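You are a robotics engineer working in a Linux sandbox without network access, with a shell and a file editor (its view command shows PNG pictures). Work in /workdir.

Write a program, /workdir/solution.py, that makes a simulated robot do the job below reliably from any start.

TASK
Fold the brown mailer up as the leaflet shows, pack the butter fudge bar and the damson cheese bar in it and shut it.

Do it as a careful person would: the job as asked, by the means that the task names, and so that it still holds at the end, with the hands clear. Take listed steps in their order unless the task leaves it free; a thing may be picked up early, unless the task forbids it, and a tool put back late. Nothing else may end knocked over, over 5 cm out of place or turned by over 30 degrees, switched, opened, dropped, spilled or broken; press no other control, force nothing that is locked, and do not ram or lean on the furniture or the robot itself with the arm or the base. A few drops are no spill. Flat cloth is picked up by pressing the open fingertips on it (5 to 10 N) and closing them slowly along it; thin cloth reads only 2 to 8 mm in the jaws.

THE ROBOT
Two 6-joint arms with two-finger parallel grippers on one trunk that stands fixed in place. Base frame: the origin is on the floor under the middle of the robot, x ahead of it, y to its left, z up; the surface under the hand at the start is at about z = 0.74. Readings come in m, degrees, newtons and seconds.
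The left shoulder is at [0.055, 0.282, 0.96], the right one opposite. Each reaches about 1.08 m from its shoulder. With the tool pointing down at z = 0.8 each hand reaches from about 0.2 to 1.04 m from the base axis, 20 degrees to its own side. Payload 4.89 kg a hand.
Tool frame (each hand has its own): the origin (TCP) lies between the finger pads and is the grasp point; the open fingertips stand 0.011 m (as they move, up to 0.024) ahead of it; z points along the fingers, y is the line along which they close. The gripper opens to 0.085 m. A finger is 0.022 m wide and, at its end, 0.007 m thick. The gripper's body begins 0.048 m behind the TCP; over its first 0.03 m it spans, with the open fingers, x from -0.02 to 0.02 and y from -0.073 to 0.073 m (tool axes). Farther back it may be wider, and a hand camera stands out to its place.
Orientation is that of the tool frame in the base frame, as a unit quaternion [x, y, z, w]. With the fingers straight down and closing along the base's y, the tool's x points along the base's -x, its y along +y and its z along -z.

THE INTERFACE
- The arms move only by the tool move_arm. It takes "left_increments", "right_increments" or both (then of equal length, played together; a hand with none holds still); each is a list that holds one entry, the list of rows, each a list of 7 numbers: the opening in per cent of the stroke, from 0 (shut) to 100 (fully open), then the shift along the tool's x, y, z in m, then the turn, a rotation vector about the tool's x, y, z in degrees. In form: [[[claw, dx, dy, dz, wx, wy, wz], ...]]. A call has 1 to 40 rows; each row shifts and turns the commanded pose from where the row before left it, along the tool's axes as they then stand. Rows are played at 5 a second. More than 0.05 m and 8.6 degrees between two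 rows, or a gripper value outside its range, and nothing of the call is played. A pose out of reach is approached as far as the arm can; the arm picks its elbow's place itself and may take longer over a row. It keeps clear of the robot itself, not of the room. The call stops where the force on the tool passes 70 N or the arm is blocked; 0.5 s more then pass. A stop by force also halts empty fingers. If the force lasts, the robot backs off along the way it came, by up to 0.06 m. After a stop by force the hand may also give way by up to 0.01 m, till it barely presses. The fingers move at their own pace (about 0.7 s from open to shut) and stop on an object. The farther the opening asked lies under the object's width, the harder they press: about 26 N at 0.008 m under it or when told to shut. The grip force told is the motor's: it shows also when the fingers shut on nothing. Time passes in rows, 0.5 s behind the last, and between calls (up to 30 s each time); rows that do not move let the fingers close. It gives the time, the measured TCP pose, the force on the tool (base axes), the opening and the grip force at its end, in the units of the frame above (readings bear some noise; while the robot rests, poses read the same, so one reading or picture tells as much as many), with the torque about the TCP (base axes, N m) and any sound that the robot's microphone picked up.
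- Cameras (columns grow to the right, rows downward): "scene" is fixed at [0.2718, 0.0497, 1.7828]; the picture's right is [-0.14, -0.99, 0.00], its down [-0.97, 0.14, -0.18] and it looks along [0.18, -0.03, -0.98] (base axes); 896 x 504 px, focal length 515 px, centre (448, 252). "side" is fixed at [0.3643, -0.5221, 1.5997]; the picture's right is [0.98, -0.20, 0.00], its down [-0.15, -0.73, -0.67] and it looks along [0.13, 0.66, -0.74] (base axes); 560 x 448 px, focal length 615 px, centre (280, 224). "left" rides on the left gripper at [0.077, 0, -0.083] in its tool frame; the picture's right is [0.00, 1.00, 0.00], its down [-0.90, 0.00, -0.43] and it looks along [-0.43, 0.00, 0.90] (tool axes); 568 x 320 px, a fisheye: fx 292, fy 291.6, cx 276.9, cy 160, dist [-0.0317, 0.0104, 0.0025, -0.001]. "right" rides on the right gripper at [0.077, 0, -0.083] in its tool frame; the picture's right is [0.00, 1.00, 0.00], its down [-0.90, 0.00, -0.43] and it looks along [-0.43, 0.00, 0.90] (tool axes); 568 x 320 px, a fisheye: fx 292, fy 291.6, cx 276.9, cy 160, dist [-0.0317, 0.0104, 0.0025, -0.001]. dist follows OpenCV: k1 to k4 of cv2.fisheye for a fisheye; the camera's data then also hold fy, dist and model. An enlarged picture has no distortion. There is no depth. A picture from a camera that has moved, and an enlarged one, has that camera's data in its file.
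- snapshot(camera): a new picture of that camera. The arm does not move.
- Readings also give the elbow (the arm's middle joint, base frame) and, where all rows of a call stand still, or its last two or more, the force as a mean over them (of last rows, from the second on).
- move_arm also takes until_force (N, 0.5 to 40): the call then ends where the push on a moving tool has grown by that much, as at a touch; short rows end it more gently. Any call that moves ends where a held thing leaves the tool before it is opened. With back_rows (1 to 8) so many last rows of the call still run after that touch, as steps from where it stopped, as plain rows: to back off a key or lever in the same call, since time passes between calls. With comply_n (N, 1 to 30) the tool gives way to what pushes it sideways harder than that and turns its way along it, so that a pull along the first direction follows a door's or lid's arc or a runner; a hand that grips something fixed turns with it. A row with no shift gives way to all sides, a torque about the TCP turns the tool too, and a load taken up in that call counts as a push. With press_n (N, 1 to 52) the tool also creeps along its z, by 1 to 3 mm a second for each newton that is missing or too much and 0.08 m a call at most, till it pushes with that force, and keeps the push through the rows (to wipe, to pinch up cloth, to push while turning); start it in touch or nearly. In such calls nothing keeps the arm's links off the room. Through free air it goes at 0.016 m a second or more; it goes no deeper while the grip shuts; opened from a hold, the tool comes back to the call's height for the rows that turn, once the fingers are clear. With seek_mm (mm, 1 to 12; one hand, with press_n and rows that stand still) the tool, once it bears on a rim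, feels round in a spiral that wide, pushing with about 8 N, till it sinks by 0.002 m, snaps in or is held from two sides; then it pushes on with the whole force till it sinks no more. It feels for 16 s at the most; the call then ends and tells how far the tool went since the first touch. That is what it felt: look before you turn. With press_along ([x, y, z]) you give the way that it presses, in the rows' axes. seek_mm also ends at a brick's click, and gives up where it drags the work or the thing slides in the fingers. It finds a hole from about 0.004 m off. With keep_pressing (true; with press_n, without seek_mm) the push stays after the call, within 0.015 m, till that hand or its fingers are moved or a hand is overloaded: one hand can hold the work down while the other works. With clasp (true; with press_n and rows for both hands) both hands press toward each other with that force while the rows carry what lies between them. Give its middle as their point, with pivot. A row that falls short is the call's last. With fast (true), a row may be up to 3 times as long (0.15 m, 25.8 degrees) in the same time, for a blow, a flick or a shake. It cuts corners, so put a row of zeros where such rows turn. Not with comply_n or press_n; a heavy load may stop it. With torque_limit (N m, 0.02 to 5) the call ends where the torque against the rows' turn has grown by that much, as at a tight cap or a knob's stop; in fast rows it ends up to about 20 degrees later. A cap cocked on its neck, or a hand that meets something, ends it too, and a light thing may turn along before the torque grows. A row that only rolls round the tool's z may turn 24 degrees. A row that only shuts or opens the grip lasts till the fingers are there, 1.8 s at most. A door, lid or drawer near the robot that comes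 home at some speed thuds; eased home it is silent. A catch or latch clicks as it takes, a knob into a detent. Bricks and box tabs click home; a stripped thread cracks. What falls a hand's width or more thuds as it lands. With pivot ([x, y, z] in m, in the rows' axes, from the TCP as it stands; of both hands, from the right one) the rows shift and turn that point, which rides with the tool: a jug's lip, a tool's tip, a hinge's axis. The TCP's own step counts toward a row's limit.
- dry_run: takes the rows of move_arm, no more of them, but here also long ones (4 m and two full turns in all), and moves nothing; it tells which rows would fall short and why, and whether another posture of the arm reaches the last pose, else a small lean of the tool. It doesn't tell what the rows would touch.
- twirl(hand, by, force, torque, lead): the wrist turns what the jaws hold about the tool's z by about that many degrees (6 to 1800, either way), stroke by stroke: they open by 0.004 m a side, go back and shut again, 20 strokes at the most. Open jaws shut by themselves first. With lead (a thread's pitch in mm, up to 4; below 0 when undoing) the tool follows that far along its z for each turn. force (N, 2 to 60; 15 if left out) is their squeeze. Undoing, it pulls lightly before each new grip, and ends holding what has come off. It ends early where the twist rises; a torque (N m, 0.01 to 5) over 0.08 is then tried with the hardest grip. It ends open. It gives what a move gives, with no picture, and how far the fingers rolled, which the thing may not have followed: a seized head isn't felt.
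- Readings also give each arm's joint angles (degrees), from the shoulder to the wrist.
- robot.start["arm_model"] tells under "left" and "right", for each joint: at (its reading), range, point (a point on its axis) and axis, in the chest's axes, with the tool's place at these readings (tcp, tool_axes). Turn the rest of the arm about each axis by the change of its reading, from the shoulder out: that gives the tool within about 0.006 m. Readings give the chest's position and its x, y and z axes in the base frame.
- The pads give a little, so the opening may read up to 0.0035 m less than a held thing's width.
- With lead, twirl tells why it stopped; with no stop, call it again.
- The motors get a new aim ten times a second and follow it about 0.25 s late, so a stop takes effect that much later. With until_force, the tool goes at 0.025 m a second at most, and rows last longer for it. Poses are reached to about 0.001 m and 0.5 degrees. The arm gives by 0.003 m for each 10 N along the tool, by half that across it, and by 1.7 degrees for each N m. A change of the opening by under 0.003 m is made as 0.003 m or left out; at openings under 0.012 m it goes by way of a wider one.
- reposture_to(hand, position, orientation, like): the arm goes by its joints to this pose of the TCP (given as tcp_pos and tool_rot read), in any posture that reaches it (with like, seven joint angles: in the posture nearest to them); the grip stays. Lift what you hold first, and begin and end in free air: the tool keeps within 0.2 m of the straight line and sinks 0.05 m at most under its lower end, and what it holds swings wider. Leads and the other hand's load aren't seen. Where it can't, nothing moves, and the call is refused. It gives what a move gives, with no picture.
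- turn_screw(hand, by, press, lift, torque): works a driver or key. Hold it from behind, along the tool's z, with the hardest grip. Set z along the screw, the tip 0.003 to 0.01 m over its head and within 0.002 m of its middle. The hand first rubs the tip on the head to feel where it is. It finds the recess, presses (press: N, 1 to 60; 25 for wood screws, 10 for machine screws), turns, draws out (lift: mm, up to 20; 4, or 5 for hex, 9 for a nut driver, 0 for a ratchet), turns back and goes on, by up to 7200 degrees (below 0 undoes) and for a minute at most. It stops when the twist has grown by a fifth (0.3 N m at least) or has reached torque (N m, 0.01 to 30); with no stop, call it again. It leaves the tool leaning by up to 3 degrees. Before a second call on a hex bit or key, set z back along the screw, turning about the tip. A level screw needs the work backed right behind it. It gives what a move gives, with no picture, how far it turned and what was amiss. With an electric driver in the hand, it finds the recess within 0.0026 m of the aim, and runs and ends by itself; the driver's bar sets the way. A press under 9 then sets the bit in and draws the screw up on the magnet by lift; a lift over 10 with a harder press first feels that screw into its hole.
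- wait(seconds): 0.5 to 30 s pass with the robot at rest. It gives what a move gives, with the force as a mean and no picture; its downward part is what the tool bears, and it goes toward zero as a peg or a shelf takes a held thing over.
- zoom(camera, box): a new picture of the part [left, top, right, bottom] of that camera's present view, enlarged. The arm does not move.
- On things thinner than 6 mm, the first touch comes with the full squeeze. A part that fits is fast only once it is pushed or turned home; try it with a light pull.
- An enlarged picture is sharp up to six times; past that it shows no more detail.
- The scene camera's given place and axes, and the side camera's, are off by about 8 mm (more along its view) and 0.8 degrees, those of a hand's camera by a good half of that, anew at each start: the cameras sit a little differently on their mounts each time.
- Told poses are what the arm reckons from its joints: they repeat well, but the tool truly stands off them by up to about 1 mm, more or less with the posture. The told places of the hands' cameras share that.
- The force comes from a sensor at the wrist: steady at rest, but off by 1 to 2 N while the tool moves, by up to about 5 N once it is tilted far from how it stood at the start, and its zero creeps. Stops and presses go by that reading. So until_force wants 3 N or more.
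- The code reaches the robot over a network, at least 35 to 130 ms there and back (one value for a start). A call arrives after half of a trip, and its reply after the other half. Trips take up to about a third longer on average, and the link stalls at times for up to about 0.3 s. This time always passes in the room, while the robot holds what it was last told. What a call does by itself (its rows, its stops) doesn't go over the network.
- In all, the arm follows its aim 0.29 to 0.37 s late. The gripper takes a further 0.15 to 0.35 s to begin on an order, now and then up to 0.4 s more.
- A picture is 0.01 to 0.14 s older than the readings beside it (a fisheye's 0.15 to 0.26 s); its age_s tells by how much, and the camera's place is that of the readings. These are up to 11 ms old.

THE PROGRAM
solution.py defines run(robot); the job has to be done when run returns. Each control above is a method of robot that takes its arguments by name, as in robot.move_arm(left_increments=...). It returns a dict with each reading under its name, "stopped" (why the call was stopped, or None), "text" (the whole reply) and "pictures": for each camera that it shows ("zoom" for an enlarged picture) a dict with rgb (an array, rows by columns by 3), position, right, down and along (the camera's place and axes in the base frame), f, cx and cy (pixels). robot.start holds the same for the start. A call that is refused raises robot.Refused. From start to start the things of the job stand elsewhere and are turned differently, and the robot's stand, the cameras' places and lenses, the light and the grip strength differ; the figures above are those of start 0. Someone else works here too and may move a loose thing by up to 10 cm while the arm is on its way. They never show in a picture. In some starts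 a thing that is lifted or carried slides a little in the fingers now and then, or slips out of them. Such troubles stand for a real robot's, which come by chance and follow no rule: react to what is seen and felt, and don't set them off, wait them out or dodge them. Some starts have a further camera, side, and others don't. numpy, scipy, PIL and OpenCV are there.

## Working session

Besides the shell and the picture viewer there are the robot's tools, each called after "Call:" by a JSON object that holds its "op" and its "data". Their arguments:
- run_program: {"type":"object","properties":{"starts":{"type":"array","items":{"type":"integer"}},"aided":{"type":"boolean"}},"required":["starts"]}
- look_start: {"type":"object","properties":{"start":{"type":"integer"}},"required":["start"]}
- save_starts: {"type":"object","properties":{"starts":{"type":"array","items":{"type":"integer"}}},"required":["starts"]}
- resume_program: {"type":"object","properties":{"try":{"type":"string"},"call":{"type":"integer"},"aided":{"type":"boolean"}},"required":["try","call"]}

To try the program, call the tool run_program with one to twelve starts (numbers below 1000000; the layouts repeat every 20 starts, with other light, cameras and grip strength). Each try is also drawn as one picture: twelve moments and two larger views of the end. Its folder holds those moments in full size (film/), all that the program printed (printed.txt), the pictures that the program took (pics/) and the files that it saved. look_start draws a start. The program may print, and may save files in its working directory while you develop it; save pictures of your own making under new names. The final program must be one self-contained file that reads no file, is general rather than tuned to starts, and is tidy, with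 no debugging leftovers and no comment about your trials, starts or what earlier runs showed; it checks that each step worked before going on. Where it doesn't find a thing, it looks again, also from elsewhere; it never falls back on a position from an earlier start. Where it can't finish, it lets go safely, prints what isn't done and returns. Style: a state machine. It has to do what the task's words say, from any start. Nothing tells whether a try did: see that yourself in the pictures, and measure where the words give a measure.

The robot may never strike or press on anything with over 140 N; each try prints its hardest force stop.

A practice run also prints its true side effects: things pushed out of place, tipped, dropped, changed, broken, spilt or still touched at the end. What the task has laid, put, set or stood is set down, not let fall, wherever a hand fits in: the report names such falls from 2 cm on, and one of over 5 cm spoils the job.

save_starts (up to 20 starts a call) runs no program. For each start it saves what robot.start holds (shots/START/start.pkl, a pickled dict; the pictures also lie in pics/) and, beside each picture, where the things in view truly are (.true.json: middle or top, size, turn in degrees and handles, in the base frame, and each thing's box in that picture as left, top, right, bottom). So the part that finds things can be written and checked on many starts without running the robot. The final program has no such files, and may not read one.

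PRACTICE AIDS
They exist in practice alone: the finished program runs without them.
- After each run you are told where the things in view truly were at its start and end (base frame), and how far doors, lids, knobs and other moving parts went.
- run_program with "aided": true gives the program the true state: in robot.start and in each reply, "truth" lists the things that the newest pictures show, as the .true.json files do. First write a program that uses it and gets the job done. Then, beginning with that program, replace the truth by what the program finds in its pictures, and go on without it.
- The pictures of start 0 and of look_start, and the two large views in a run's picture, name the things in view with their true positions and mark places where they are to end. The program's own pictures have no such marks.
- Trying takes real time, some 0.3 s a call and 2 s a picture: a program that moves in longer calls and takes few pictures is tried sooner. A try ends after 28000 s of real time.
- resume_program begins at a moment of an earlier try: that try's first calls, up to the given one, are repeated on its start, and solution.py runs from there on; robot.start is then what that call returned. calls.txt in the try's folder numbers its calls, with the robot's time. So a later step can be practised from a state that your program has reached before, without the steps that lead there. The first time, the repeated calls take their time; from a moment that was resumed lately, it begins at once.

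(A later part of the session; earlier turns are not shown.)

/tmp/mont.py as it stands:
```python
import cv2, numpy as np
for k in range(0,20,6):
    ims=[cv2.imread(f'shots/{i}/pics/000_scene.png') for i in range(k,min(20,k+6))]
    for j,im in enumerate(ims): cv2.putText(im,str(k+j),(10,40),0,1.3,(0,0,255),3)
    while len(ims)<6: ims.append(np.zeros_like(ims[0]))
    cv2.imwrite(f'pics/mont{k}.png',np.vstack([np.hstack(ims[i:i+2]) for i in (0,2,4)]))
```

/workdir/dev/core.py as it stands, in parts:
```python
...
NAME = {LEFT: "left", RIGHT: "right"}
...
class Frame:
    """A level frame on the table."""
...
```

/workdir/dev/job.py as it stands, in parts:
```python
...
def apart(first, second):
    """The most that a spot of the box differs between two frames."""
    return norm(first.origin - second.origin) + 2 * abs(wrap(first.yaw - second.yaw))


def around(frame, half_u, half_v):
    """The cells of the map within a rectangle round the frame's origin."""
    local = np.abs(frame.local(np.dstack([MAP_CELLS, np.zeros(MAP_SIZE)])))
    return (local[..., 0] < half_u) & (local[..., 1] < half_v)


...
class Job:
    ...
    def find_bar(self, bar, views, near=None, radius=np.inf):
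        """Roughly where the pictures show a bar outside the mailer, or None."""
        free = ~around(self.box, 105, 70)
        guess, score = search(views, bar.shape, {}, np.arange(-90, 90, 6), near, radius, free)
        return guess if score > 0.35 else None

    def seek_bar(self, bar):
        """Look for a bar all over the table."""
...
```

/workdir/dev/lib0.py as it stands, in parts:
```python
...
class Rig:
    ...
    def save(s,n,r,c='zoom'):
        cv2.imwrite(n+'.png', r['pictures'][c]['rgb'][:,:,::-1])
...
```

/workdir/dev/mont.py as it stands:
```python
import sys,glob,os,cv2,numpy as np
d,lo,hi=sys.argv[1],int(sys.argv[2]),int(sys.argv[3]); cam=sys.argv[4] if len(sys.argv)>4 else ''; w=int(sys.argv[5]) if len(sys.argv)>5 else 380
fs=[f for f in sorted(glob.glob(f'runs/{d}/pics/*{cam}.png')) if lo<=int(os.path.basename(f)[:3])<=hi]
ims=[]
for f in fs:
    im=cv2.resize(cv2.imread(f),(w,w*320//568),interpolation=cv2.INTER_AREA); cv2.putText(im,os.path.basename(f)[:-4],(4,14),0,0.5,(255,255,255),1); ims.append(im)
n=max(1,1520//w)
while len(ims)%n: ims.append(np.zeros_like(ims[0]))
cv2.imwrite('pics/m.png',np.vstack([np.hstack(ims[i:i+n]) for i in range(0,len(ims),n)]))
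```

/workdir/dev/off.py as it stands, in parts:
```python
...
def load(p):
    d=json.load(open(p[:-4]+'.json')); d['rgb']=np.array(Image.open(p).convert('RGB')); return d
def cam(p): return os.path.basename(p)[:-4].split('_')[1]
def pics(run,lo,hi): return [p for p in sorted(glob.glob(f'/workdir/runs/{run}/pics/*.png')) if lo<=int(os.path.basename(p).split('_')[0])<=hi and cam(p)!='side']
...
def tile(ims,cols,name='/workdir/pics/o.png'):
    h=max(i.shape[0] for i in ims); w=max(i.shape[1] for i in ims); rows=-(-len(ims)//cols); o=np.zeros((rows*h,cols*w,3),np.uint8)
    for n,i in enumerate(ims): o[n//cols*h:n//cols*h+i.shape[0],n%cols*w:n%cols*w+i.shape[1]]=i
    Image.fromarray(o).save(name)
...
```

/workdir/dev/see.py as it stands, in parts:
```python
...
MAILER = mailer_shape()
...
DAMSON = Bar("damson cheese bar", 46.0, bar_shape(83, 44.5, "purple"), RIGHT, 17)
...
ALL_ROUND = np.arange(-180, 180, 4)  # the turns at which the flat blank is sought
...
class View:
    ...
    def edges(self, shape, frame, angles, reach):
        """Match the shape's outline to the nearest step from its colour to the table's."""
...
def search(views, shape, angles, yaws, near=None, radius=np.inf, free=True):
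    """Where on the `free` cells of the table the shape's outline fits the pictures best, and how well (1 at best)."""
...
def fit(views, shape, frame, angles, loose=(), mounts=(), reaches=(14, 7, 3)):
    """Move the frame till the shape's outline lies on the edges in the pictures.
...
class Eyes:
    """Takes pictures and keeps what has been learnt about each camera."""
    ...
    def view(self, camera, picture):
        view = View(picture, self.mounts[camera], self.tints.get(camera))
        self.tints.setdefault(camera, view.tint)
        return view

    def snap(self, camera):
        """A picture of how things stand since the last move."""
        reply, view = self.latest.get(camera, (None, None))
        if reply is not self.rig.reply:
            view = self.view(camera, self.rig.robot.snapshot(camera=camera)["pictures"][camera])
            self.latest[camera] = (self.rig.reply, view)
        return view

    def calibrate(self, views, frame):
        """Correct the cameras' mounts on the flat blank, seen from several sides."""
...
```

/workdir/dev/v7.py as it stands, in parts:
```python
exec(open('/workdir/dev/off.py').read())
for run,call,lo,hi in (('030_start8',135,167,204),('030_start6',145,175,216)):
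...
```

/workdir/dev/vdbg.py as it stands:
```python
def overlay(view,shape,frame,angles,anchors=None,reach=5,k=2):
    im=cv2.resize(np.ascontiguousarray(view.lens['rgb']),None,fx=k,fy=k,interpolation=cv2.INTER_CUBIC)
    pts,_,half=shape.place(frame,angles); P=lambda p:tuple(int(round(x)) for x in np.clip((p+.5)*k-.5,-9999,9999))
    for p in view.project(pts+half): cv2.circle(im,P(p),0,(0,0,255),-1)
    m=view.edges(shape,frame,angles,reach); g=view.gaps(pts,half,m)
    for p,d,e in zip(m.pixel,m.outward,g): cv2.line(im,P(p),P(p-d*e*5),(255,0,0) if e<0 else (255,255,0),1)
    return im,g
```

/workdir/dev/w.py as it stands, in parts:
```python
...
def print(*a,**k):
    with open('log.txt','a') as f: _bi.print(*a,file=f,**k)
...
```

```bash
cd /workdir && sed -n 444,550p dev/job.py; sed -n 814,1060p dev/job.py; cat dev/vdbg.py; python3 dev/mont.py 045_start305 28 52 right
```

```text
        self.find_blank()

    def feel_table(self, hand):
        """The height that the fingertips read on the table top, where it is under them."""
        return min(self.height(hand), 1.2) if self.rig.touch(hand, -UP * 11, 3) else 0.5

    # Handling the bars

    def over_box(self, u, v, z, gap):
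        return self.box.pose((u, v, z), forward(0, -15), gap)

    def crowding(self, hand, frame):
        """How far the box has to give way for this hand to come down on a bar that lies at this frame."""
        points = MAILER.place(self.box, self.angles)[0]
        for distance in range(0, 200, 10):
            along, across, _ = frame.local(points - self.box.axes[:, 0] * hand * distance).T
            if not np.any((along > -140) & (along < 42) & (np.abs(across) < 82)):
                return distance
        raise Failed("the box is in the hand's way")

    def draw_box(self, hand, distance):
        """Pinch the side wall that this hand holds down, draw the box that way and hold it down again."""
        def at(z, gap, way=0.0):
            return self.over_box(hand * (89.5 + way), 2, z, gap)

        self.let_go()
        self.go(hand, [at(140, 34), at(85, 34)])
        self.go(hand, [at(57, 34)], 5.0, until_force=6)
        if self.height(hand) > WALL_TOP - 6:
            raise Failed("the fingers missed the side wall")
        self.go(hand, [at(57, 8)] * 6 + [at(57, 8, distance)], 12.0)
        self.go(hand, [at(57, 34, distance)] * 5 + [at(140, 34, distance)])
        self.box = Frame(*self.box.world((hand * distance, 0, 0))[:2], self.box.yaw)
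        self.prepare(-hand, ON_WALL)

    def aim_at_bar(self, bar, height):
        """Hover over the bar until a picture from there shows it where the hand expects it."""
        for _ in range(5):
            frame = self.bars[bar]
            if abs(wrap(frame.yaw)) > 100:
                frame = Frame(*frame.origin[:2], wrap(frame.yaw + 180))
            if self.holder and self.crowding(bar.hand, frame):
                self.draw_box(-bar.hand, self.crowding(bar.hand, frame) + 15)
                height = 140
            self.go(bar.hand, [over_bar(frame, height, 80)] * 3)
            seen = fit([self.eyes.snap(NAME[bar.hand])], bar.shape, frame, {}, reaches=(24, 12, 8, 6))
            if seen and apart(seen, frame) < 14:
                self.bars[bar] = seen
                return seen
            height = 140
            self.go(bar.hand, [over_bar(frame, height, 80)] * 3)
            self.bars[bar] = self.find_bar(bar, [self.eyes.snap(NAME[bar.hand])], frame, 170) or self.seek_bar(bar)
        raise Failed(f"the {bar.name} is not where it was seen")

    def holds(self, bar):
        return -2.8 < self.opening(bar.hand) - bar.width < 4

    def pick(self, bar):
        """Take a bar across its width and lift it just clear of the table."""
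        self.aim_at_bar(bar, 140)
        frame = self.aim_at_bar(bar, 45)
        self.go(bar.hand, [over_bar(frame, 32, 80)])
        if self.go(bar.hand, [over_bar(frame, 7, 80)], 5.0, until_force=6):
            raise Failed(f"the hand met something on its way down to the {bar.name}")
        self.go(bar.hand, [over_bar(frame, 6.5, bar.width - SQUEEZE)] * 8)
        if not self.holds(bar):
            raise Failed(f"the fingers missed the {bar.name}")
        self.carried = bar
        self.go(bar.hand, [over_bar(frame, 22, bar.width - SQUEEZE)], 15.0)

    def release(self, bar, depth=0.0):
        """Lower the bar by up to `depth`, till it rests, and open the fingers a little."""
        if depth:
            self.rig.touch(bar.hand, -UP * depth, 3)
        self.carried = None
        self.go(bar.hand, [self.rig.shifted(bar.hand, UP, bar.width + SLACK)] * 6)

    def put_back(self, bar):
        """Set a bar that is still in the fingers down where it was last seen."""
        hand, frame, gap = bar.hand, self.bars[bar], bar.width - SQUEEZE
        self.carried = None
        if self.holds(bar):
            if norm(self.rig.tip(hand)[:2] - frame.origin[:2]) > 20 and self.angles:
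                over_wall = self.rig.shifted(hand, UP * (100 - self.height(hand)))
                self.rig.move({hand: [over_wall, over_bar(frame, 100, gap)]}, 25.0)
            self.rig.move({hand: [over_bar(frame, 22, gap)]}, 25.0)
            self.release(bar, 22)

    def put_aside(self, bar, distance):
        """Move a bar to the nearest free spot; `distance` maps how far each spot is from the blank's way."""
        x, y = np.moveaxis(MAP_CELLS, 2, 0)
        spots = MAP_CELLS[(distance > 85) & (self.table.room > 130) & (self.table.inland > 90)
                          & (x > 330) & (x < 700) & (-bar.hand * y > 150) & (-bar.hand * y < 560)]
        if not len(spots):
            raise Failed(f"there is no room for the {bar.name}")
        self.pick(bar)
        frame = self.bars[bar]
        goal = Frame(*spots[np.linalg.norm(spots - frame.origin[:2], axis=1).argmin()], frame.yaw)
        self.go(bar.hand, [over_bar(goal, 18, bar.width - SQUEEZE)], 20.0)
        self.release(bar, 18)
        self.bars[bar] = goal
        self.go(bar.hand, [over_bar(goal, 60, bar.width + SLACK)])
        if norm(self.aim_at_bar(bar, 140).origin - goal.origin) > 20:
            raise Failed(f"the {bar.name} is not where it was to be put")

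    # Folding the front and the back

    # Packing

    def shows_in_box(self, bar):
        """Whether enough of the bar's colour shows inside the box."""
        self.go(bar.hand, [self.over_box(bar.hand * 12, -10, 130, 50)] * 3)
        view = self.eyes.snap(NAME[bar.hand])
        u, v = np.meshgrid(np.arange(-80, 81, 2), np.arange(-40, 55, 2))
        level = self.box.world(np.dstack([u, v, np.full_like(u, 23)]))
        return 4 * sample(view.colours[bar.shape.colour], view.project(level)).sum() > 300

    def lay_in(self, bar):
        """See how the bar sits in the fingers, then lower it into the box, its length from front to back."""
        hand, gap = bar.hand, bar.width - SQUEEZE
        self.go(hand, [self.over_box(hand * 215, 0, 22, gap)] * 3, 25.0)
        beside = (*self.box.world((hand * 215, 0, 0))[:2], self.box.yaw + 90)
        self.bars[bar], held = Frame(*beside), Frame(*beside, TABLE + 15)
        seen = self.holds(bar) and fit([self.eyes.snap(NAME[hand])], bar.shape, held, {}, reaches=(40, 20, 10, 6))
        if not seen:
            raise Failed(f"the {bar.name} slipped")
        v = 1.5 - self.box.local(seen.origin)[1]
        over_wall = ((hand * 190, v - 10, 100), (hand * 60, v - 5, 100), (bar.u, v, 92))
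        self.go(hand, [self.over_box(*spot, gap) for spot in over_wall], 30.0)
        if not self.holds(bar):
            raise Failed(f"the {bar.name} slipped")
        self.go(hand, [self.over_box(bar.u, v, 4, gap)], 4.0, until_force=3.5)
        if self.height(hand) > 40:
            raise Failed(f"the {bar.name} met something on its way down")
        self.release(bar)
        self.go(hand, [self.over_box(bar.u, v, z, bar.width + SLACK) for z in (40, 100)])

    def draw_in(self, hand):
        """Press on a bar that has fallen in by the side wall, and draw it from where the lid's wing comes down."""
        def at(u, z):
            return self.box.pose((hand * u, -16, z), outward(hand, -8))

        self.go(hand, [at(66, 130)] * 2 + [at(66, 85)])
        if self.go(hand, [at(66, 12)], 5.0, until_force=4):
            way = self.box.axes @ (-hand * 35, 6, 0)
            shares = [0] * 5 + list(sweep(0, 1, 0.05))
            self.rig.press(hand, [self.rig.shifted(hand, way * share) for share in shares], -UP, 8)
        self.go(hand, [self.rig.shifted(hand, UP * 20), at(40, 130)], 25.0)

    def make_room(self, hand):
        """Push the first bar to the left, though not as far as where the lid's wing comes down."""
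        def at(u, z, v=2.0):
            return self.over_box(u, v, z, 0)

        self.go(hand, [at(-5, 100)] * 4 + [at(0, 45), at(26, 33)], 35.0)
        if not self.go(hand, [at(26, 11)], 5.0, until_force=5):
            self.go(hand, [at(-12, 11)], 5.0, until_force=10)
        self.go(hand, [self.rig.shifted(hand, self.box.axes @ (7, 0, z)) for z in (0, 30)] + [at(-8, 100, 0)], 20.0)

    def pack(self, bar):
        """Lay a bar in the box, beside the other."""
        self.prepare(bar.hand, ON_WALL)
        if self.attempt and self.shows_in_box(bar):
            self.draw_in(bar.hand)
        else:
            if self.attempt:
                self.stand_by([bar.hand])
            self.pick(bar)
            self.lay_in(bar)
        if bar is FUDGE:
            self.make_room(bar.hand)
        packed = self.shows_in_box(bar)
        self.go(bar.hand, [self.over_box(bar.hand * 170, -40, 160, 50)])
        if not packed:
            raise Failed(f"the {bar.name} does not show in the box")

    # Shutting

    def fold_tuck(self):
        """Pinch the tuck flap from the side and turn it forward."""
        def at(angle, gap, u=45.0):
            swing = turn([angle, 0, 0])
            return self.box.pose(LID_HINGE + (0, 1, LID_LENGTH) + swing @ (u, 0, 28), swing @ sideways(RIGHT, 70), gap)

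        self.prepare(RIGHT, ON_WALL)
        self.go(RIGHT, [self.box.pose((260, 0, 240), forward(30), 50), withdrawn(at(0, 50), 130),
                        withdrawn(at(0, 50), 50)])
        self.go(RIGHT, [at(0, 50)] + [at(0, 0)] * 7, 15.0)
        if not pinches_card(self.opening(RIGHT)):
            raise Failed("the fingers missed the tuck flap")
        self.go(RIGHT, [at(a, 0) for a in (*sweep(0, 80, 6), *sweep(80, 44, 8))])
        self.go(RIGHT, [at(44, 30)] * 5 + [at(44, 30, 100), at(30, 50, 170)]
                + [self.box.pose((260, 0, 230), forward(25), 50)], 35.0)
        if self.gauge("tuck", 39) < 25:
            raise Failed("the tuck flap does not stay folded")

    def fold_wing(self, side):
        """Sweep a wing round with one finger, then pinch it to the lid, so that it springs back to square."""
        rot = sideways(side)
        front = np.sign(-rot[1, 1])
        corners = np.array([(x * sign, front * y, z) for x, y, z in ((11, -3, 0), (11, 3.5, 0), (7.5, 10, -6))
                            for sign in (1, -1)])

        def swept(angle):
            along, normal = np.array([side * cos(angle), -sin(angle), 0]), np.array([side * sin(angle), cos(angle), 0])
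            spot = np.array([side * 82, 60, 117]) + along * 46 + normal * (1.5 + np.max(-corners @ rot.T @ normal))
            return self.box.pose(spot, rot, 50, (0, front * 28, 0))

        def pinch(gap, u=40.0):
            return self.box.pose((side * u, 62.5 - gap / 2, 117), rot, gap)

        self.prepare(side, ON_WALL)
        self.go(side, [self.box.pose((side * 260, 0, 210), forward(side * 30), 50),
                       self.box.pose((side * 220, 60, 170), rot, 50), withdrawn(swept(-20), 60), swept(-20)])
        self.go(side, [swept(a) for a in sweep(-20, 125, 8)], 12.0)
        self.go(side, [pinch(gap) for gap in sweep(46, 13.5, 4)] + [pinch(13.5)] * 5)
        self.go(side, [pinch(gap) for gap in sweep(18, 82, 6)] + [pinch(82)] * 3
                + [pinch(82, 60), pinch(82, 105), withdrawn(pinch(82, 105), 90)], 15.0)
        self.go(side, [self.box.pose((side * 250, -10, 200), forward(side * 30), 82)])
        if self.gauge(("wing", side), 91, 0, 110) < 70:
            raise Failed("a wing of the lid still stands out")

    def shut_lid(self):
        """One finger brings the lid down while the other keeps the tuck flap bent in till it is past the front wall."""
        gap = 56.0

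        def at(v, z, u=0.0):
            return self.box.pose((u, v, z), outward(LEFT, 10), gap)

        def astride(lid, tuck=112.0):
            slope, tangent = lid + tuck - 90, sin(lid) / cos(lid)
            depth = (gap - 1.5 / cos(lid) - 1.5 / max(sin(slope), 0.4)) / (tangent + cos(slope) / sin(slope))
            corner = LID_HINGE + LID_LENGTH * np.array([0, -sin(lid), cos(lid)])
            return at(corner[1] + depth * tangent + 1.5 / cos(lid) - gap / 2, corner[2] - depth)

        def on_lid(lid):
            return at(-20 - gap / 2, LID_HINGE[2] + (1.5 + 80 * cos(lid)) / sin(lid))

        def press(path, step, force):
            if self.go(LEFT, path, step, until_force=force):
                raise Failed("the lid met something on its way down")

        if self.attempt:
            self.gauge("lid", 0, 0, 92)
            self.gauge("tuck", 90)
        self.prepare(LEFT, BESIDE_LID)
        lid = self.angles.get("lid", 0)
        if lid < 10:
            self.go(LEFT, [at(40, 265, -200), at(66, 265), at(66, 245)])
            self.go(LEFT, [at(60 + gap / 2 - 44 * sin(a), 185 + 44 * cos(a)) for a in sweep(30, 80, 10)]
                    + [at(39, 185), astride(0, 110)], 8.0)
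            press([astride(a) for a in sweep(0, 66, 3)], 45.0, 18)
        elif lid < 66:
            self.go(LEFT, [at(40, 265, -200), moved(astride(lid), UP * 85)])
            press([astride(a) for a in sweep(lid, 66, 3)], 45.0, 18)
        else:
            self.go(LEFT, [at(-20 - gap / 2, 170)])
        self.angles.update(lid=80, tuck=90)
        press([on_lid(a) for a in (70, *sweep(73, 88, 3))], 8.0, 22)
        self.rig.touch(LEFT, -UP * (self.height(LEFT) - WALL_TOP + 0.5), 12)
        self.go(LEFT, [at(-20 - gap / 2, 80), at(-20 - gap / 2, 150)], 20.0)
        self.angles["lid"] = 90
        self.let_go()
        self.locate()
        if self.gauge("lid", 90, 0, 92) < 84:
            raise Failed("the lid does not stay shut")
        if self.gauge("tuck", 90) < 60:
            raise Failed("the tuck flap is outside the front wall")


# ---------------------------------------------------------------- the state machine

State = collections.namedtuple("State", "aim action arguments then")
STATES = {
    "survey": State("find the mailer and the bars", Job.survey, (), "lay out"),
    "lay out": State("lay the blank out", Job.lay_out, (), "raise front"),
    "raise front": State("raise the front wall", Job.raise_front, (), "raise back"),
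    "raise back": State("raise the back wall", Job.raise_back, (), "set back"),
    "set back": State("crease the back wall", Job.set_back, (), "set front"),
    "set front": State("crease the front wall", Job.set_front, (), "right ears"),
    "right ears": State("fold the right ears in", Job.fold_ears, (RIGHT,), "left ears"),
    "left ears": State("fold the left ears in", Job.fold_ears, (LEFT,), "square"),
    "square": State("square the walls", Job.square_walls, (), "raise left"),
    "raise left": State("raise the left wall", Job.raise_side, (LEFT,), "lock left"),
    "lock left": State("lock the left wall", Job.lock_side, (LEFT,), "raise right"),
    "raise right": State("raise the right wall", Job.raise_side, (RIGHT,), "lock right"),
    "lock right": State("lock the right wall", Job.lock_side, (RIGHT,), "pack fudge"),
    "pack fudge": State("pack the butter fudge bar", Job.pack, (FUDGE,), "pack damson"),
    "pack damson": State("pack the damson cheese bar", Job.pack, (DAMSON,), "fold tuck"),
    "fold tuck": State("fold the tuck flap", Job.fold_tuck, (), "right wing"),
    "right wing": State("fold the lid's right wing", Job.fold_wing, (RIGHT,), "left wing"),
    "left wing": State("fold the lid's left wing", Job.fold_wing, (LEFT,), "shut"),
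    "shut": State("shut the lid", Job.shut_lid, (), None),
}
ATTEMPTS = 5


def left_to_do(name):
    return [STATES[name].aim] + left_to_do(STATES[name].then) if name else []


def run(robot):
    """Go from state to state. One that fails is tried again once the hands have backed off."""
    job, name = Job(robot), "survey"
    while name:
        state = STATES[name]
        try:
            state.action(job, *state.arguments)
            name, job.attempt = state.then, 0
        except (Failed, robot.Refused) as trouble:
            print(f"Could not {state.aim}: {trouble}.")
            job.attempt += 1
            with contextlib.suppress(Failed, robot.Refused):
                job.back_off()
            if job.attempt == ATTEMPTS:
                print("Not done: " + "; ".join(left_to_do(name)) + ".")
                return
    print("The mailer is folded, packed and shut.")
def overlay(view,shape,frame,angles,anchors=None,reach=5,k=2):
    im=cv2.resize(np.ascontiguousarray(view.lens['rgb']),None,fx=k,fy=k,interpolation=cv2.INTER_CUBIC)
    pts,_,half=shape.place(frame,angles); P=lambda p:tuple(int(round(x)) for x in np.clip((p+.5)*k-.5,-9999,9999))
    for p in view.project(pts+half): cv2.circle(im,P(p),0,(0,0,255),-1)
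    m=view.edges(shape,frame,angles,reach); g=view.gaps(pts,half,m)
    for p,d,e in zip(m.pixel,m.outward,g): cv2.line(im,P(p),P(p-d*e*5),(255,0,0) if e<0 else (255,255,0),1)
    return im,g
```

View /workdir/pics/m.png

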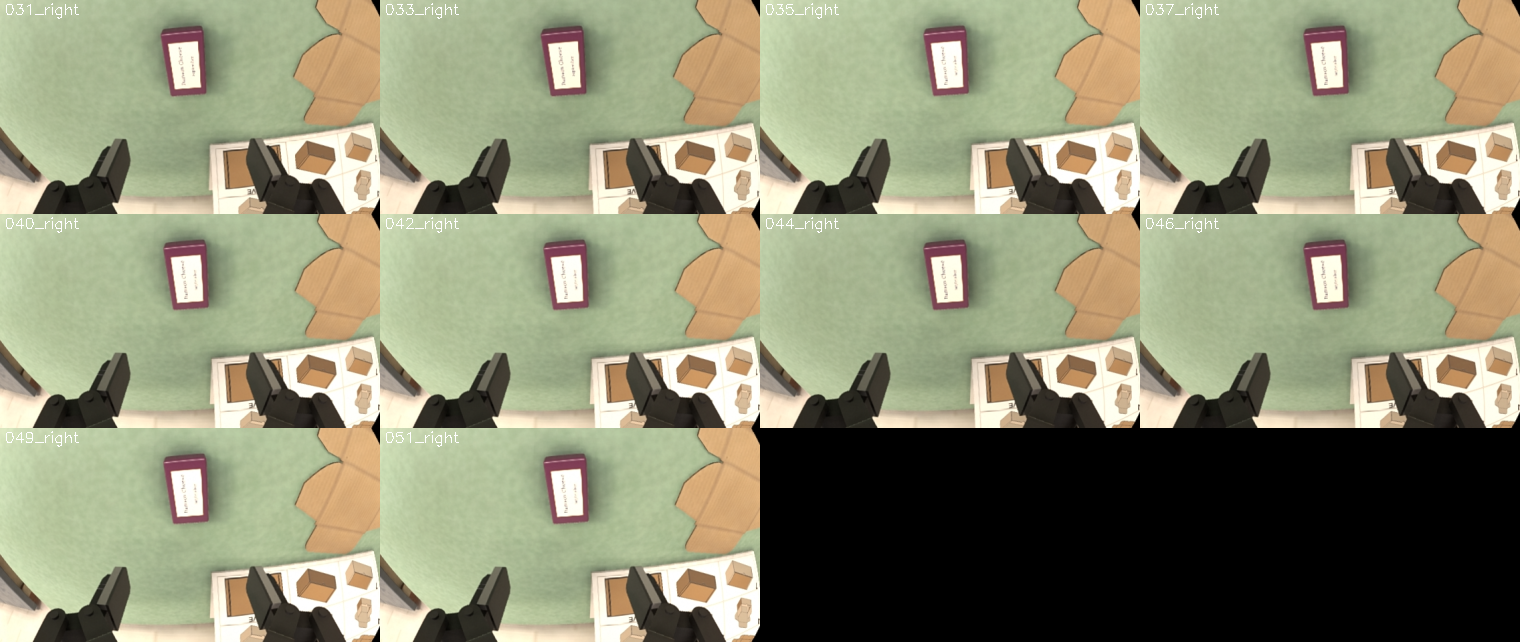

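```bash
cd /workdir && cat > dev/t305.py <<'EOF'
exec(open('/workdir/dev/off.py').read())
run='045_start305'
E=Eyes(None)
for p in pics(run,0,0): E.view(cam(p),load(p))
views=[E.view(cam(p),load(p)) for p in pics(run,1,11)]
views=views[-1:]+views[:-1]
g,s=search(views,MAILER,{},ALL_ROUND); box=E.calibrate(views,g); print(box,s,E.mounts,E.tints)
fr=Frame(732,-195,-1)
ims=[]
for p in pics(run,31,51)[::4]:
    v=E.view('right',load(p)); print(p,v.tint)
    for r in (24,12,8,6):
        m=v.edges(DAMSON.shape,fr,{},r); print(r,len(m.index),end='; ')
    f=fit([v],DAMSON.shape,fr,{},reaches=(24,12,8,6)); print(f and (f.origin,f.yaw))
    im,gp=overlay(v,DAMSON.shape,fr,{},reach=12,k=4)
    c=np.zeros_like(v.lens['rgb']); c[v.colours['table']]=(0,160,0); c[v.colours['purple']]=(255,0,255); c[v.colours['card']]=(200,130,0)
    c=cv2.resize(c,None,fx=4,fy=4,interpolation=cv2.INTER_NEAREST)
    ims+=[im[100:660,880:1340],c[100:660,880:1340]]
    rgb=v.lens['rgb'].astype(float)+4
    for (y,x) in ((45,275),(90,252),(135,280),(90,302),(90,330),(90,220)):
        t=np.log([rgb[y,x,0]/rgb[y,x,1],rgb[y,x,1]/rgb[y,x,2],rgb[y,x,1]])-v.tint
        print('  ',rgb[y,x]-4,t)
tile(ims[:4],4)
EOF
python3 dev/t305.py
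```

```text
<__main__.Frame object at 0x7f4df3c22810> 0.8639642596244812 {'scene': array([-1.63,  0.41,  3.36,  0.02, -0.36, -0.37, -0.03]), 'left': array([-2.42, -0.78, -6.57,  0.03,  0.02, -0.41,  0.11]), 'right': array([-2.59, -0.91, -5.64, -0.18,  0.25, -0.08,  0.12])} {'left': array([-0.1 ,  0.24,  5.02], dtype=float32), 'right': array([-0.09,  0.22,  5.21], dtype=float32), 'scene': array([-0.09,  0.21,  5.  ], dtype=float32)}
/workdir/runs/045_start305/pics/031_right.png [-0.08  0.22  5.23]
24 63; 12 63; 8 63; 6 63; (array([ 731.5 , -195.42,  740.  ]), -0.36466525460878657)
   [98. 61. 69.] [ 0.53 -0.34 -1.05]
   [120.  64.  75.] [ 0.68 -0.37 -1.01]
   [125.  71.  85.] [ 0.63 -0.39 -0.91]
   [121.  67.  83.] [ 0.65 -0.43 -0.97]
   [130. 144. 115.] [-0.02 -0.   -0.23]
   [153. 169. 135.] [-0.01 -0.   -0.07]
/workdir/runs/045_start305/pics/040_right.png [-0.08  0.22  5.26]
24 65; 12 65; 8 65; 6 65; (array([ 731.4 , -195.68,  740.  ]), -0.5315994993370221)
   [102.  63.  72.] [ 0.54 -0.35 -1.06]
   [129.  70.  87.] [ 0.67 -0.43 -0.96]
   [129.  74.  88.] [ 0.62 -0.39 -0.9 ]
   [133.  85.  79.] [ 0.51 -0.15 -0.77]
   [136. 150. 119.] [-0.01  0.   -0.22]
   [164. 180. 145.] [-0.01 -0.01 -0.05]
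/workdir/runs/045_start305/pics/049_right.png [-0.08  0.22  5.29]
24 65; 12 65; 8 65; 6 65; (array([ 731.4 , -195.68,  740.  ]), -0.5192914294734315)
   [105.  65.  75.] [ 0.54 -0.36 -1.06]
   [134.  73.  91.] [ 0.67 -0.43 -0.95]
   [133.  75.  91.] [ 0.63 -0.41 -0.92]
   [139.  89.  83.] [ 0.51 -0.16 -0.76]
   [140. 155. 122.] [-0.02  0.01 -0.23]
   [169. 186. 149.] [-0.01 -0.01 -0.05]
```

View /workdir/pics/o.png

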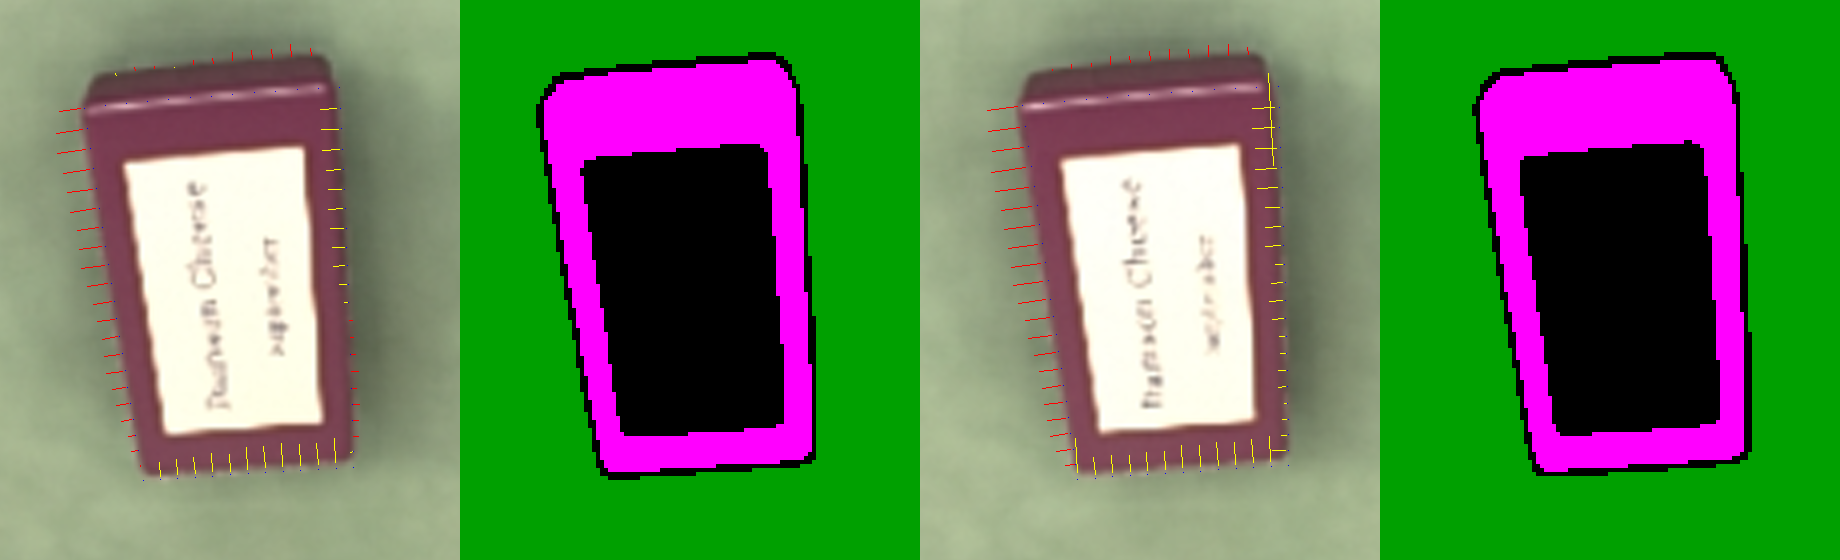

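```bash
cd /workdir && cat >> dev/t305.py <<'EOF'
print('----')
for p in pics(run,31,51):
    v=E.view('right',load(p))
    g,s=search([v],DAMSON.shape,{},np.arange(-90,90,6),fr,170,~around(box,105,70))
    f=fit([v],DAMSON.shape,g,{},reaches=(24,12,8,6))
    print(os.path.basename(p),g.origin[:2],g.yaw,round(s,2),'fit',f and (f.origin[:2],round(f.yaw,1),round(apart(f,g),1)))
EOF
python3 dev/t305.py | sed -n '/----/,$p'
```

```text
----
031_right.png [ 728. -196.] -6.0 0.64 fit (array([ 731.48, -195.42]), -0.4, 14.8)
033_right.png [ 728. -196.] -6.0 0.64 fit (array([ 731.46, -195.49]), -0.4, 14.6)
035_right.png [ 728. -196.] -6.0 0.63 fit (array([ 731.38, -195.64]), -0.6, 14.3)
037_right.png [ 728. -196.] -6.0 0.63 fit (array([ 731.4 , -195.68]), -0.5, 14.3)
040_right.png [ 728. -196.] -6.0 0.63 fit (array([ 731.4 , -195.68]), -0.5, 14.4)
042_right.png [ 728. -196.] -6.0 0.63 fit (array([ 731.4 , -195.68]), -0.5, 14.3)
044_right.png [ 728. -196.] -6.0 0.63 fit (array([ 731.39, -195.68]), -0.5, 14.4)
046_right.png [ 728. -196.] -6.0 0.63 fit (array([ 731.43, -195.68]), -0.6, 14.3)
049_right.png [ 728. -196.] -6.0 0.63 fit (array([ 731.41, -195.68]), -0.5, 14.4)
051_right.png [ 728. -196.] -6.0 0.63 fit (array([ 731.41, -195.67]), -0.5, 14.4)
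```

```bash
cd /workdir && cp dev/job.py dev/job_v3.py && python3 - <<'EOF'
p='dev/job.py'; s=open(p).read()
old='''        """Hover over the bar until a picture from there shows it where the hand expects it."""
        for _ in range(5):
'''
new='''        """Hover over the bar until a picture from there shows it where the hand expects it."""
        def sighted(guess):
            return fit([self.eyes.snap(NAME[bar.hand])], bar.shape, guess, {}, reaches=(24, 12, 8, 6))

        for _ in range(5):
'''
assert s.count(old)==1; s=s.replace(old,new)
old='''            seen = fit([self.eyes.snap(NAME[bar.hand])], bar.shape, frame, {}, reaches=(24, 12, 8, 6))
            if seen and apart'''
new='''            seen = sighted(frame)
            if seen and apart'''
assert s.count(old)==1; s=s.replace(old,new)
old='''            self.bars[bar] = self.find_bar(bar, [self.eyes.snap(NAME[bar.hand])], frame, 170) or self.seek_bar(bar)
'''
new='''            rough = self.find_bar(bar, [self.eyes.snap(NAME[bar.hand])], frame, 170) or self.seek_bar(bar)
            self.bars[bar] = sighted(rough) or rough
'''
assert s.count(old)==1; s=s.replace(old,new)
open(p,'w').write(s)
EOF
cat dev/ends.py; python3 dev/ends.py 045; for s in 306 308 311 301; do ls runs/045_start$s/pics/*.png | tail -32 | xargs -n1 basename | tr '\n' ' '; echo; done
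```

```text
import sys,glob,json,numpy as np
from PIL import Image,ImageDraw
run=sys.argv[1]; ds=sorted(glob.glob(f'/workdir/runs/{run}_start*')); o=Image.new('RGB',(4*400,-(-len(ds)//4)*260))
for n,d in enumerate(ds):
    for k,c in enumerate(('left','right')):
        im=Image.open(sorted(glob.glob(d+f'/pics/*_{c}.png'))[-1]).convert('RGB').crop((184,20,384,280)); o.paste(im,(n%4*400+k*200,n//4*260))
    ImageDraw.Draw(o).text((n%4*400+4,n//4*260+4),d.split('start')[1],fill=(255,255,0))
o.save('/workdir/pics/ends.png')
218_right.png 230_right.png 241_right.png 245_left.png 246_right.png 248_left.png 252_left.png 254_left.png 256_left.png 263_left.png 274_left.png 279_left.png 280_right.png 282_right.png 286_right.png 288_right.png 290_right.png 297_right.png 303_right.png 311_right.png 319_right.png 323_left.png 324_right.png 326_left.png 331_left.png 338_left.png 343_left.png 344_right.png 346_left.png 350_left.png 361_left.png 362_right.png 
227_right.png 231_left.png 232_right.png 234_left.png 238_left.png 240_left.png 242_left.png 249_left.png 259_left.png 265_left.png 266_right.png 268_right.png 272_right.png 274_right.png 276_right.png 278_right.png 280_right.png 287_right.png 293_right.png 301_right.png 309_right.png 313_left.png 314_right.png 316_left.png 321_left.png 328_left.png 333_left.png 334_right.png 336_left.png 340_left.png 352_left.png 353_right.png 
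238_right.png 241_left.png 242_right.png 244_left.png 248_left.png 251_left.png 253_left.png 259_left.png 270_left.png 275_left.png 276_right.png 278_right.png 283_right.png 285_right.png 287_right.png 289_right.png 291_right.png 297_right.png 304_right.png 312_right.png 319_right.png 324_left.png 325_right.png 327_left.png 331_left.png 339_left.png 343_left.png 344_right.png 346_left.png 350_left.png 362_left.png 363_right.png 
303_left.png 307_left.png 309_left.png 317_left.png 318_right.png 320_left.png 325_left.png 327_left.png 329_left.png 335_left.png 346_left.png 351_left.png 352_right.png 354_right.png 358_right.png 360_right.png 362_right.png 369_right.png 375_right.png 383_right.png 390_right.png 395_left.png 396_right.png 398_left.png 402_left.png 410_left.png 414_left.png 415_right.png 417_left.png 421_left.png 433_left.png 434_right.png 
```

View /workdir/pics/ends.png

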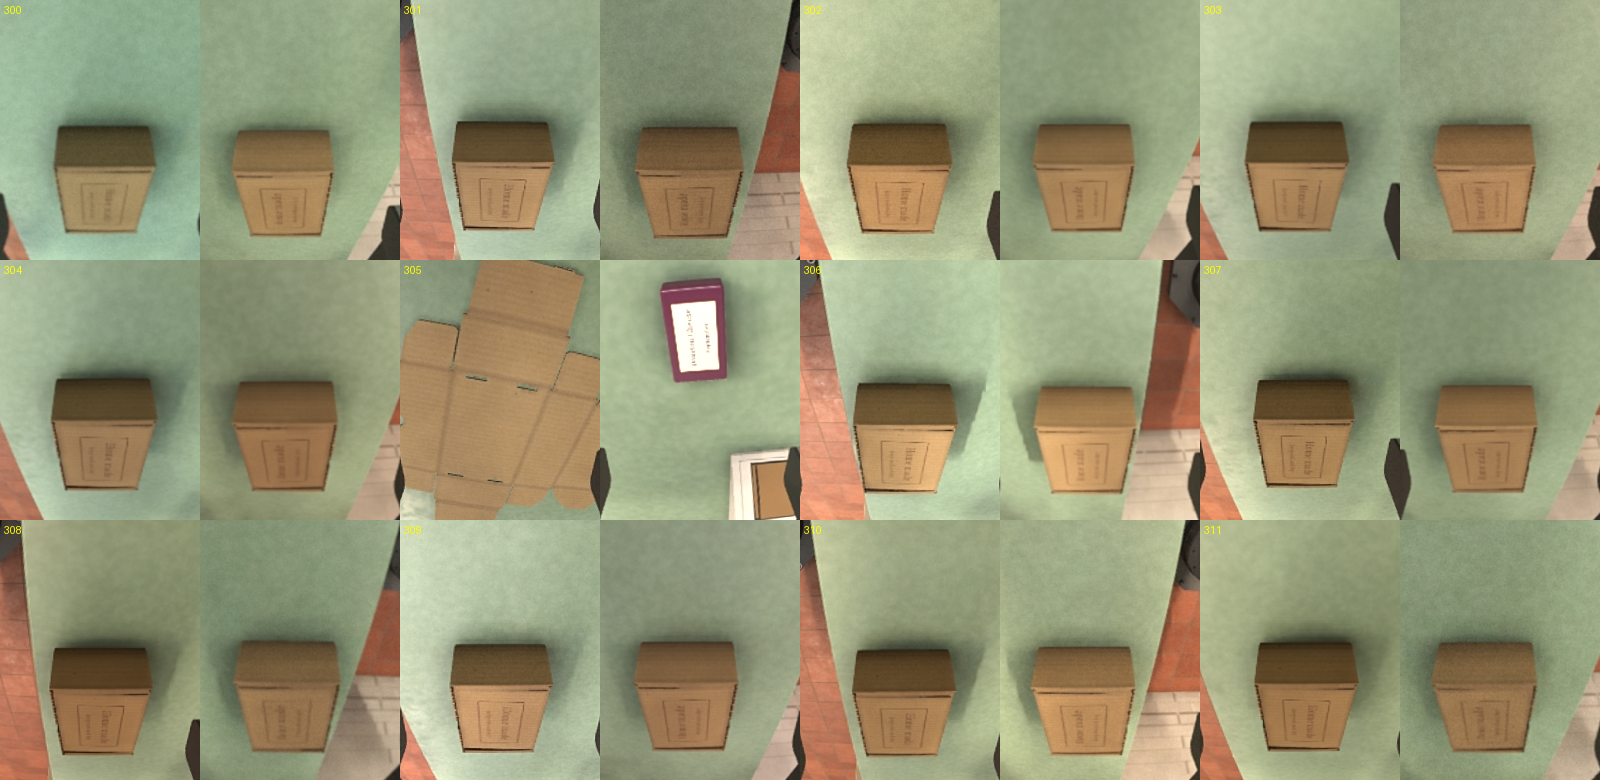

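```bash
cd /workdir && cat > dev/inside.py <<'EOF'
import sys,glob,json,numpy as np
from PIL import Image,ImageDraw
run=sys.argv[1]; ds=sorted(glob.glob(f'/workdir/runs/{run}_start*')); o=Image.new('RGB',(4*400,-(-len(ds)//4)*260))
for n,d in enumerate(ds):
    ps=[p for p in sorted(glob.glob(d+'/pics/*_right.png')) if json.load(open(p[:-3]+'json'))['right'][1]>0.9 or json.load(open(p[:-3]+'json'))['right'][1]<-0.9]
    p=ps[-1]
    o.paste(Image.open(p).convert('RGB').crop((84,0,484,260)),(n%4*400,n//4*260))
    ImageDraw.Draw(o).text((n%4*400+4,n//4*260+4),d.split('start')[1]+' '+p[-13:-4],fill=(255,255,0))
o.save('/workdir/pics/inside.png')
EOF
python3 dev/inside.py 045; python3 dev/mont.py 045_start301 270 350 left
```

```text
(no output)
```

View /workdir/pics/inside.png

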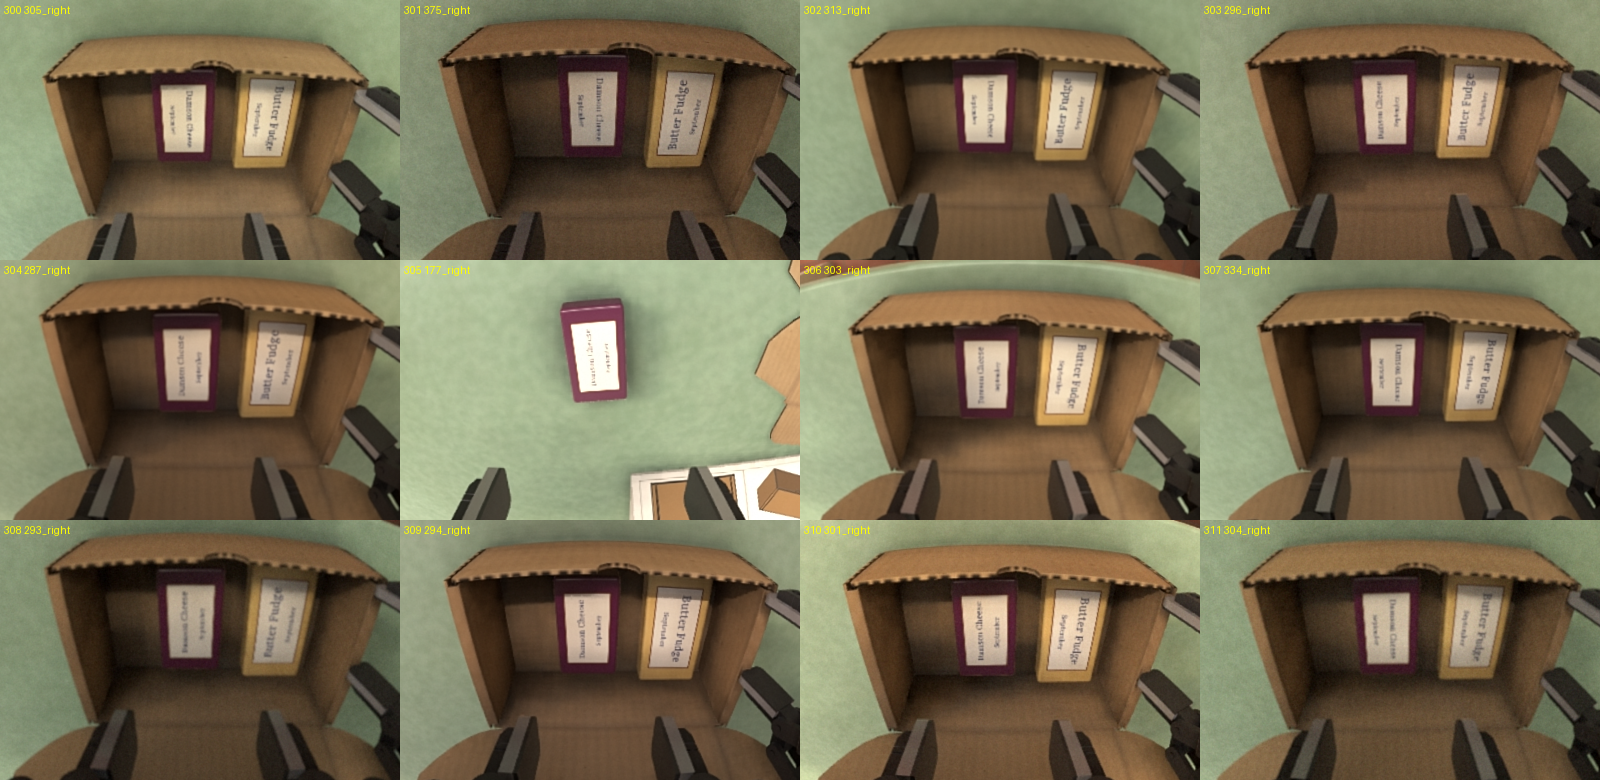

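View /workdir/pics/m.png

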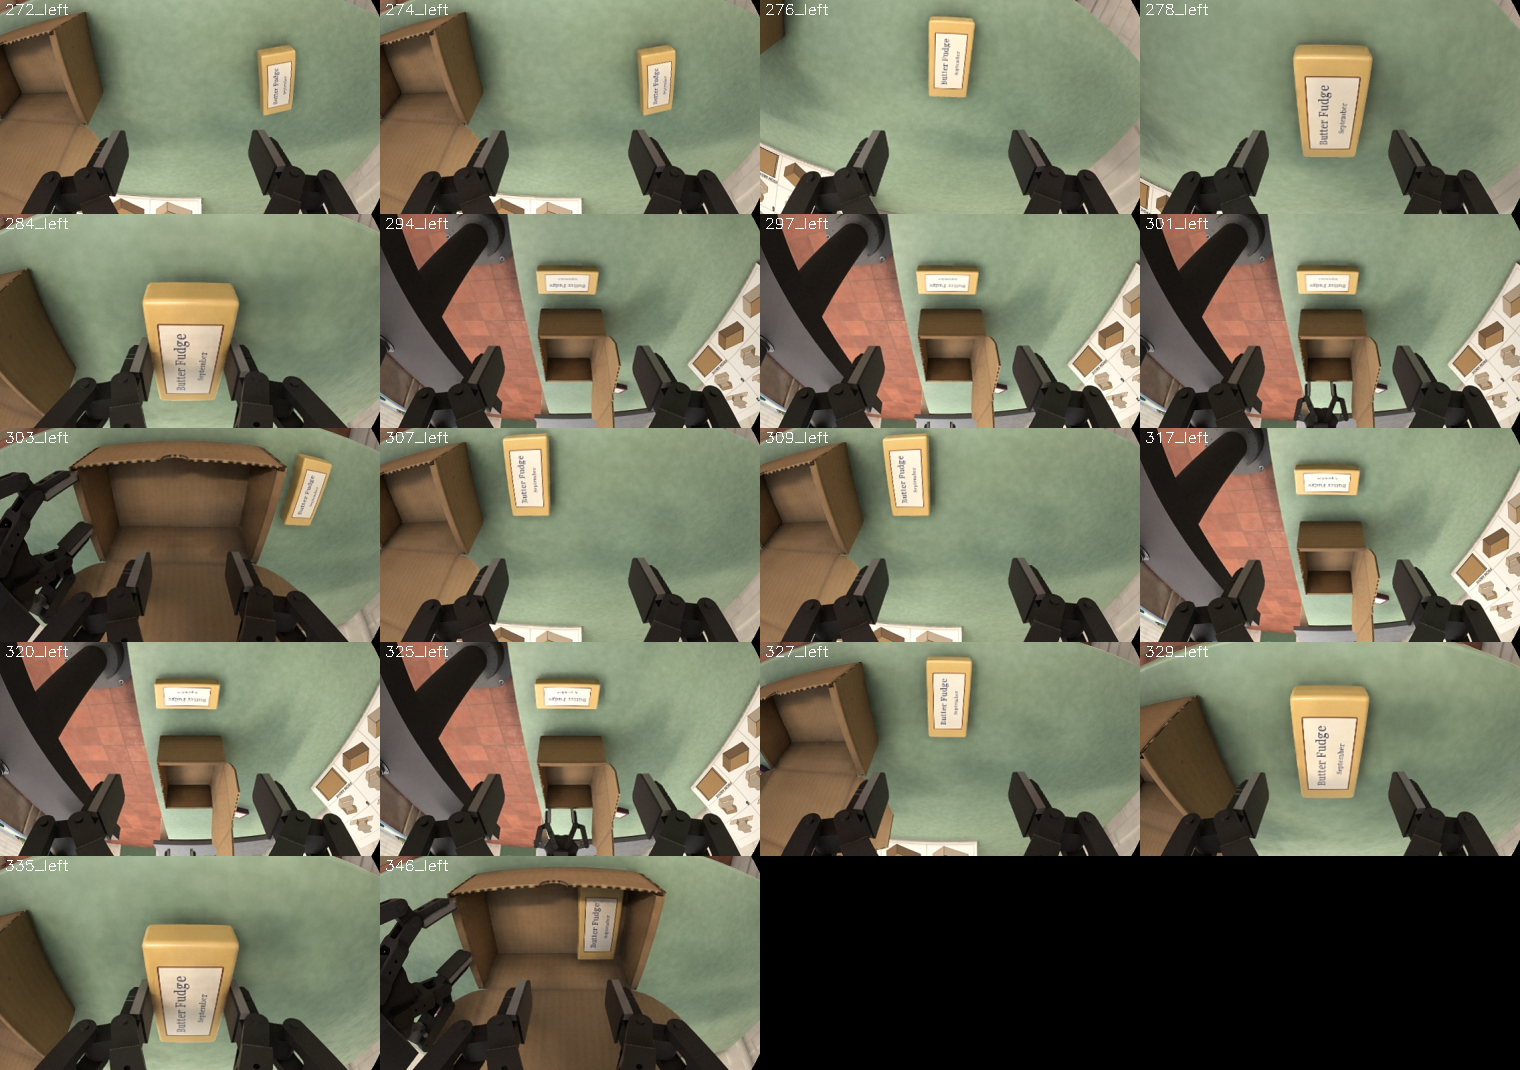

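```bash
cd /workdir && ./fin.sh && cp solution.py dev/solution_v4.py && diff dev/solution_v3.py solution.py
```

```text
undefined [] unused ['run']
Failed unused [] missing set()
Frame unused [] missing set()
Rig unused [] missing set()
Shape unused [] missing set()
View unused [] missing set()
Eyes unused [] missing set()
Table unused [] missing set()
Flap unused [] missing set()
Job unused [] missing set()
lines 1611 long []
1063a1064,1066
>         def sighted(guess):
>             return fit([self.eyes.snap(NAME[bar.hand])], bar.shape, guess, {}, reaches=(24, 12, 8, 6))
> 
1072c1075
<             seen = fit([self.eyes.snap(NAME[bar.hand])], bar.shape, frame, {}, reaches=(24, 12, 8, 6))
---
>             seen = sighted(frame)
1078c1081,1082
<             self.bars[bar] = self.find_bar(bar, [self.eyes.snap(NAME[bar.hand])], frame, 170) or self.seek_bar(bar)
---
>             rough = self.find_bar(bar, [self.eyes.snap(NAME[bar.hand])], frame, 170) or self.seek_bar(bar)
>             self.bars[bar] = sighted(rough) or rough
```

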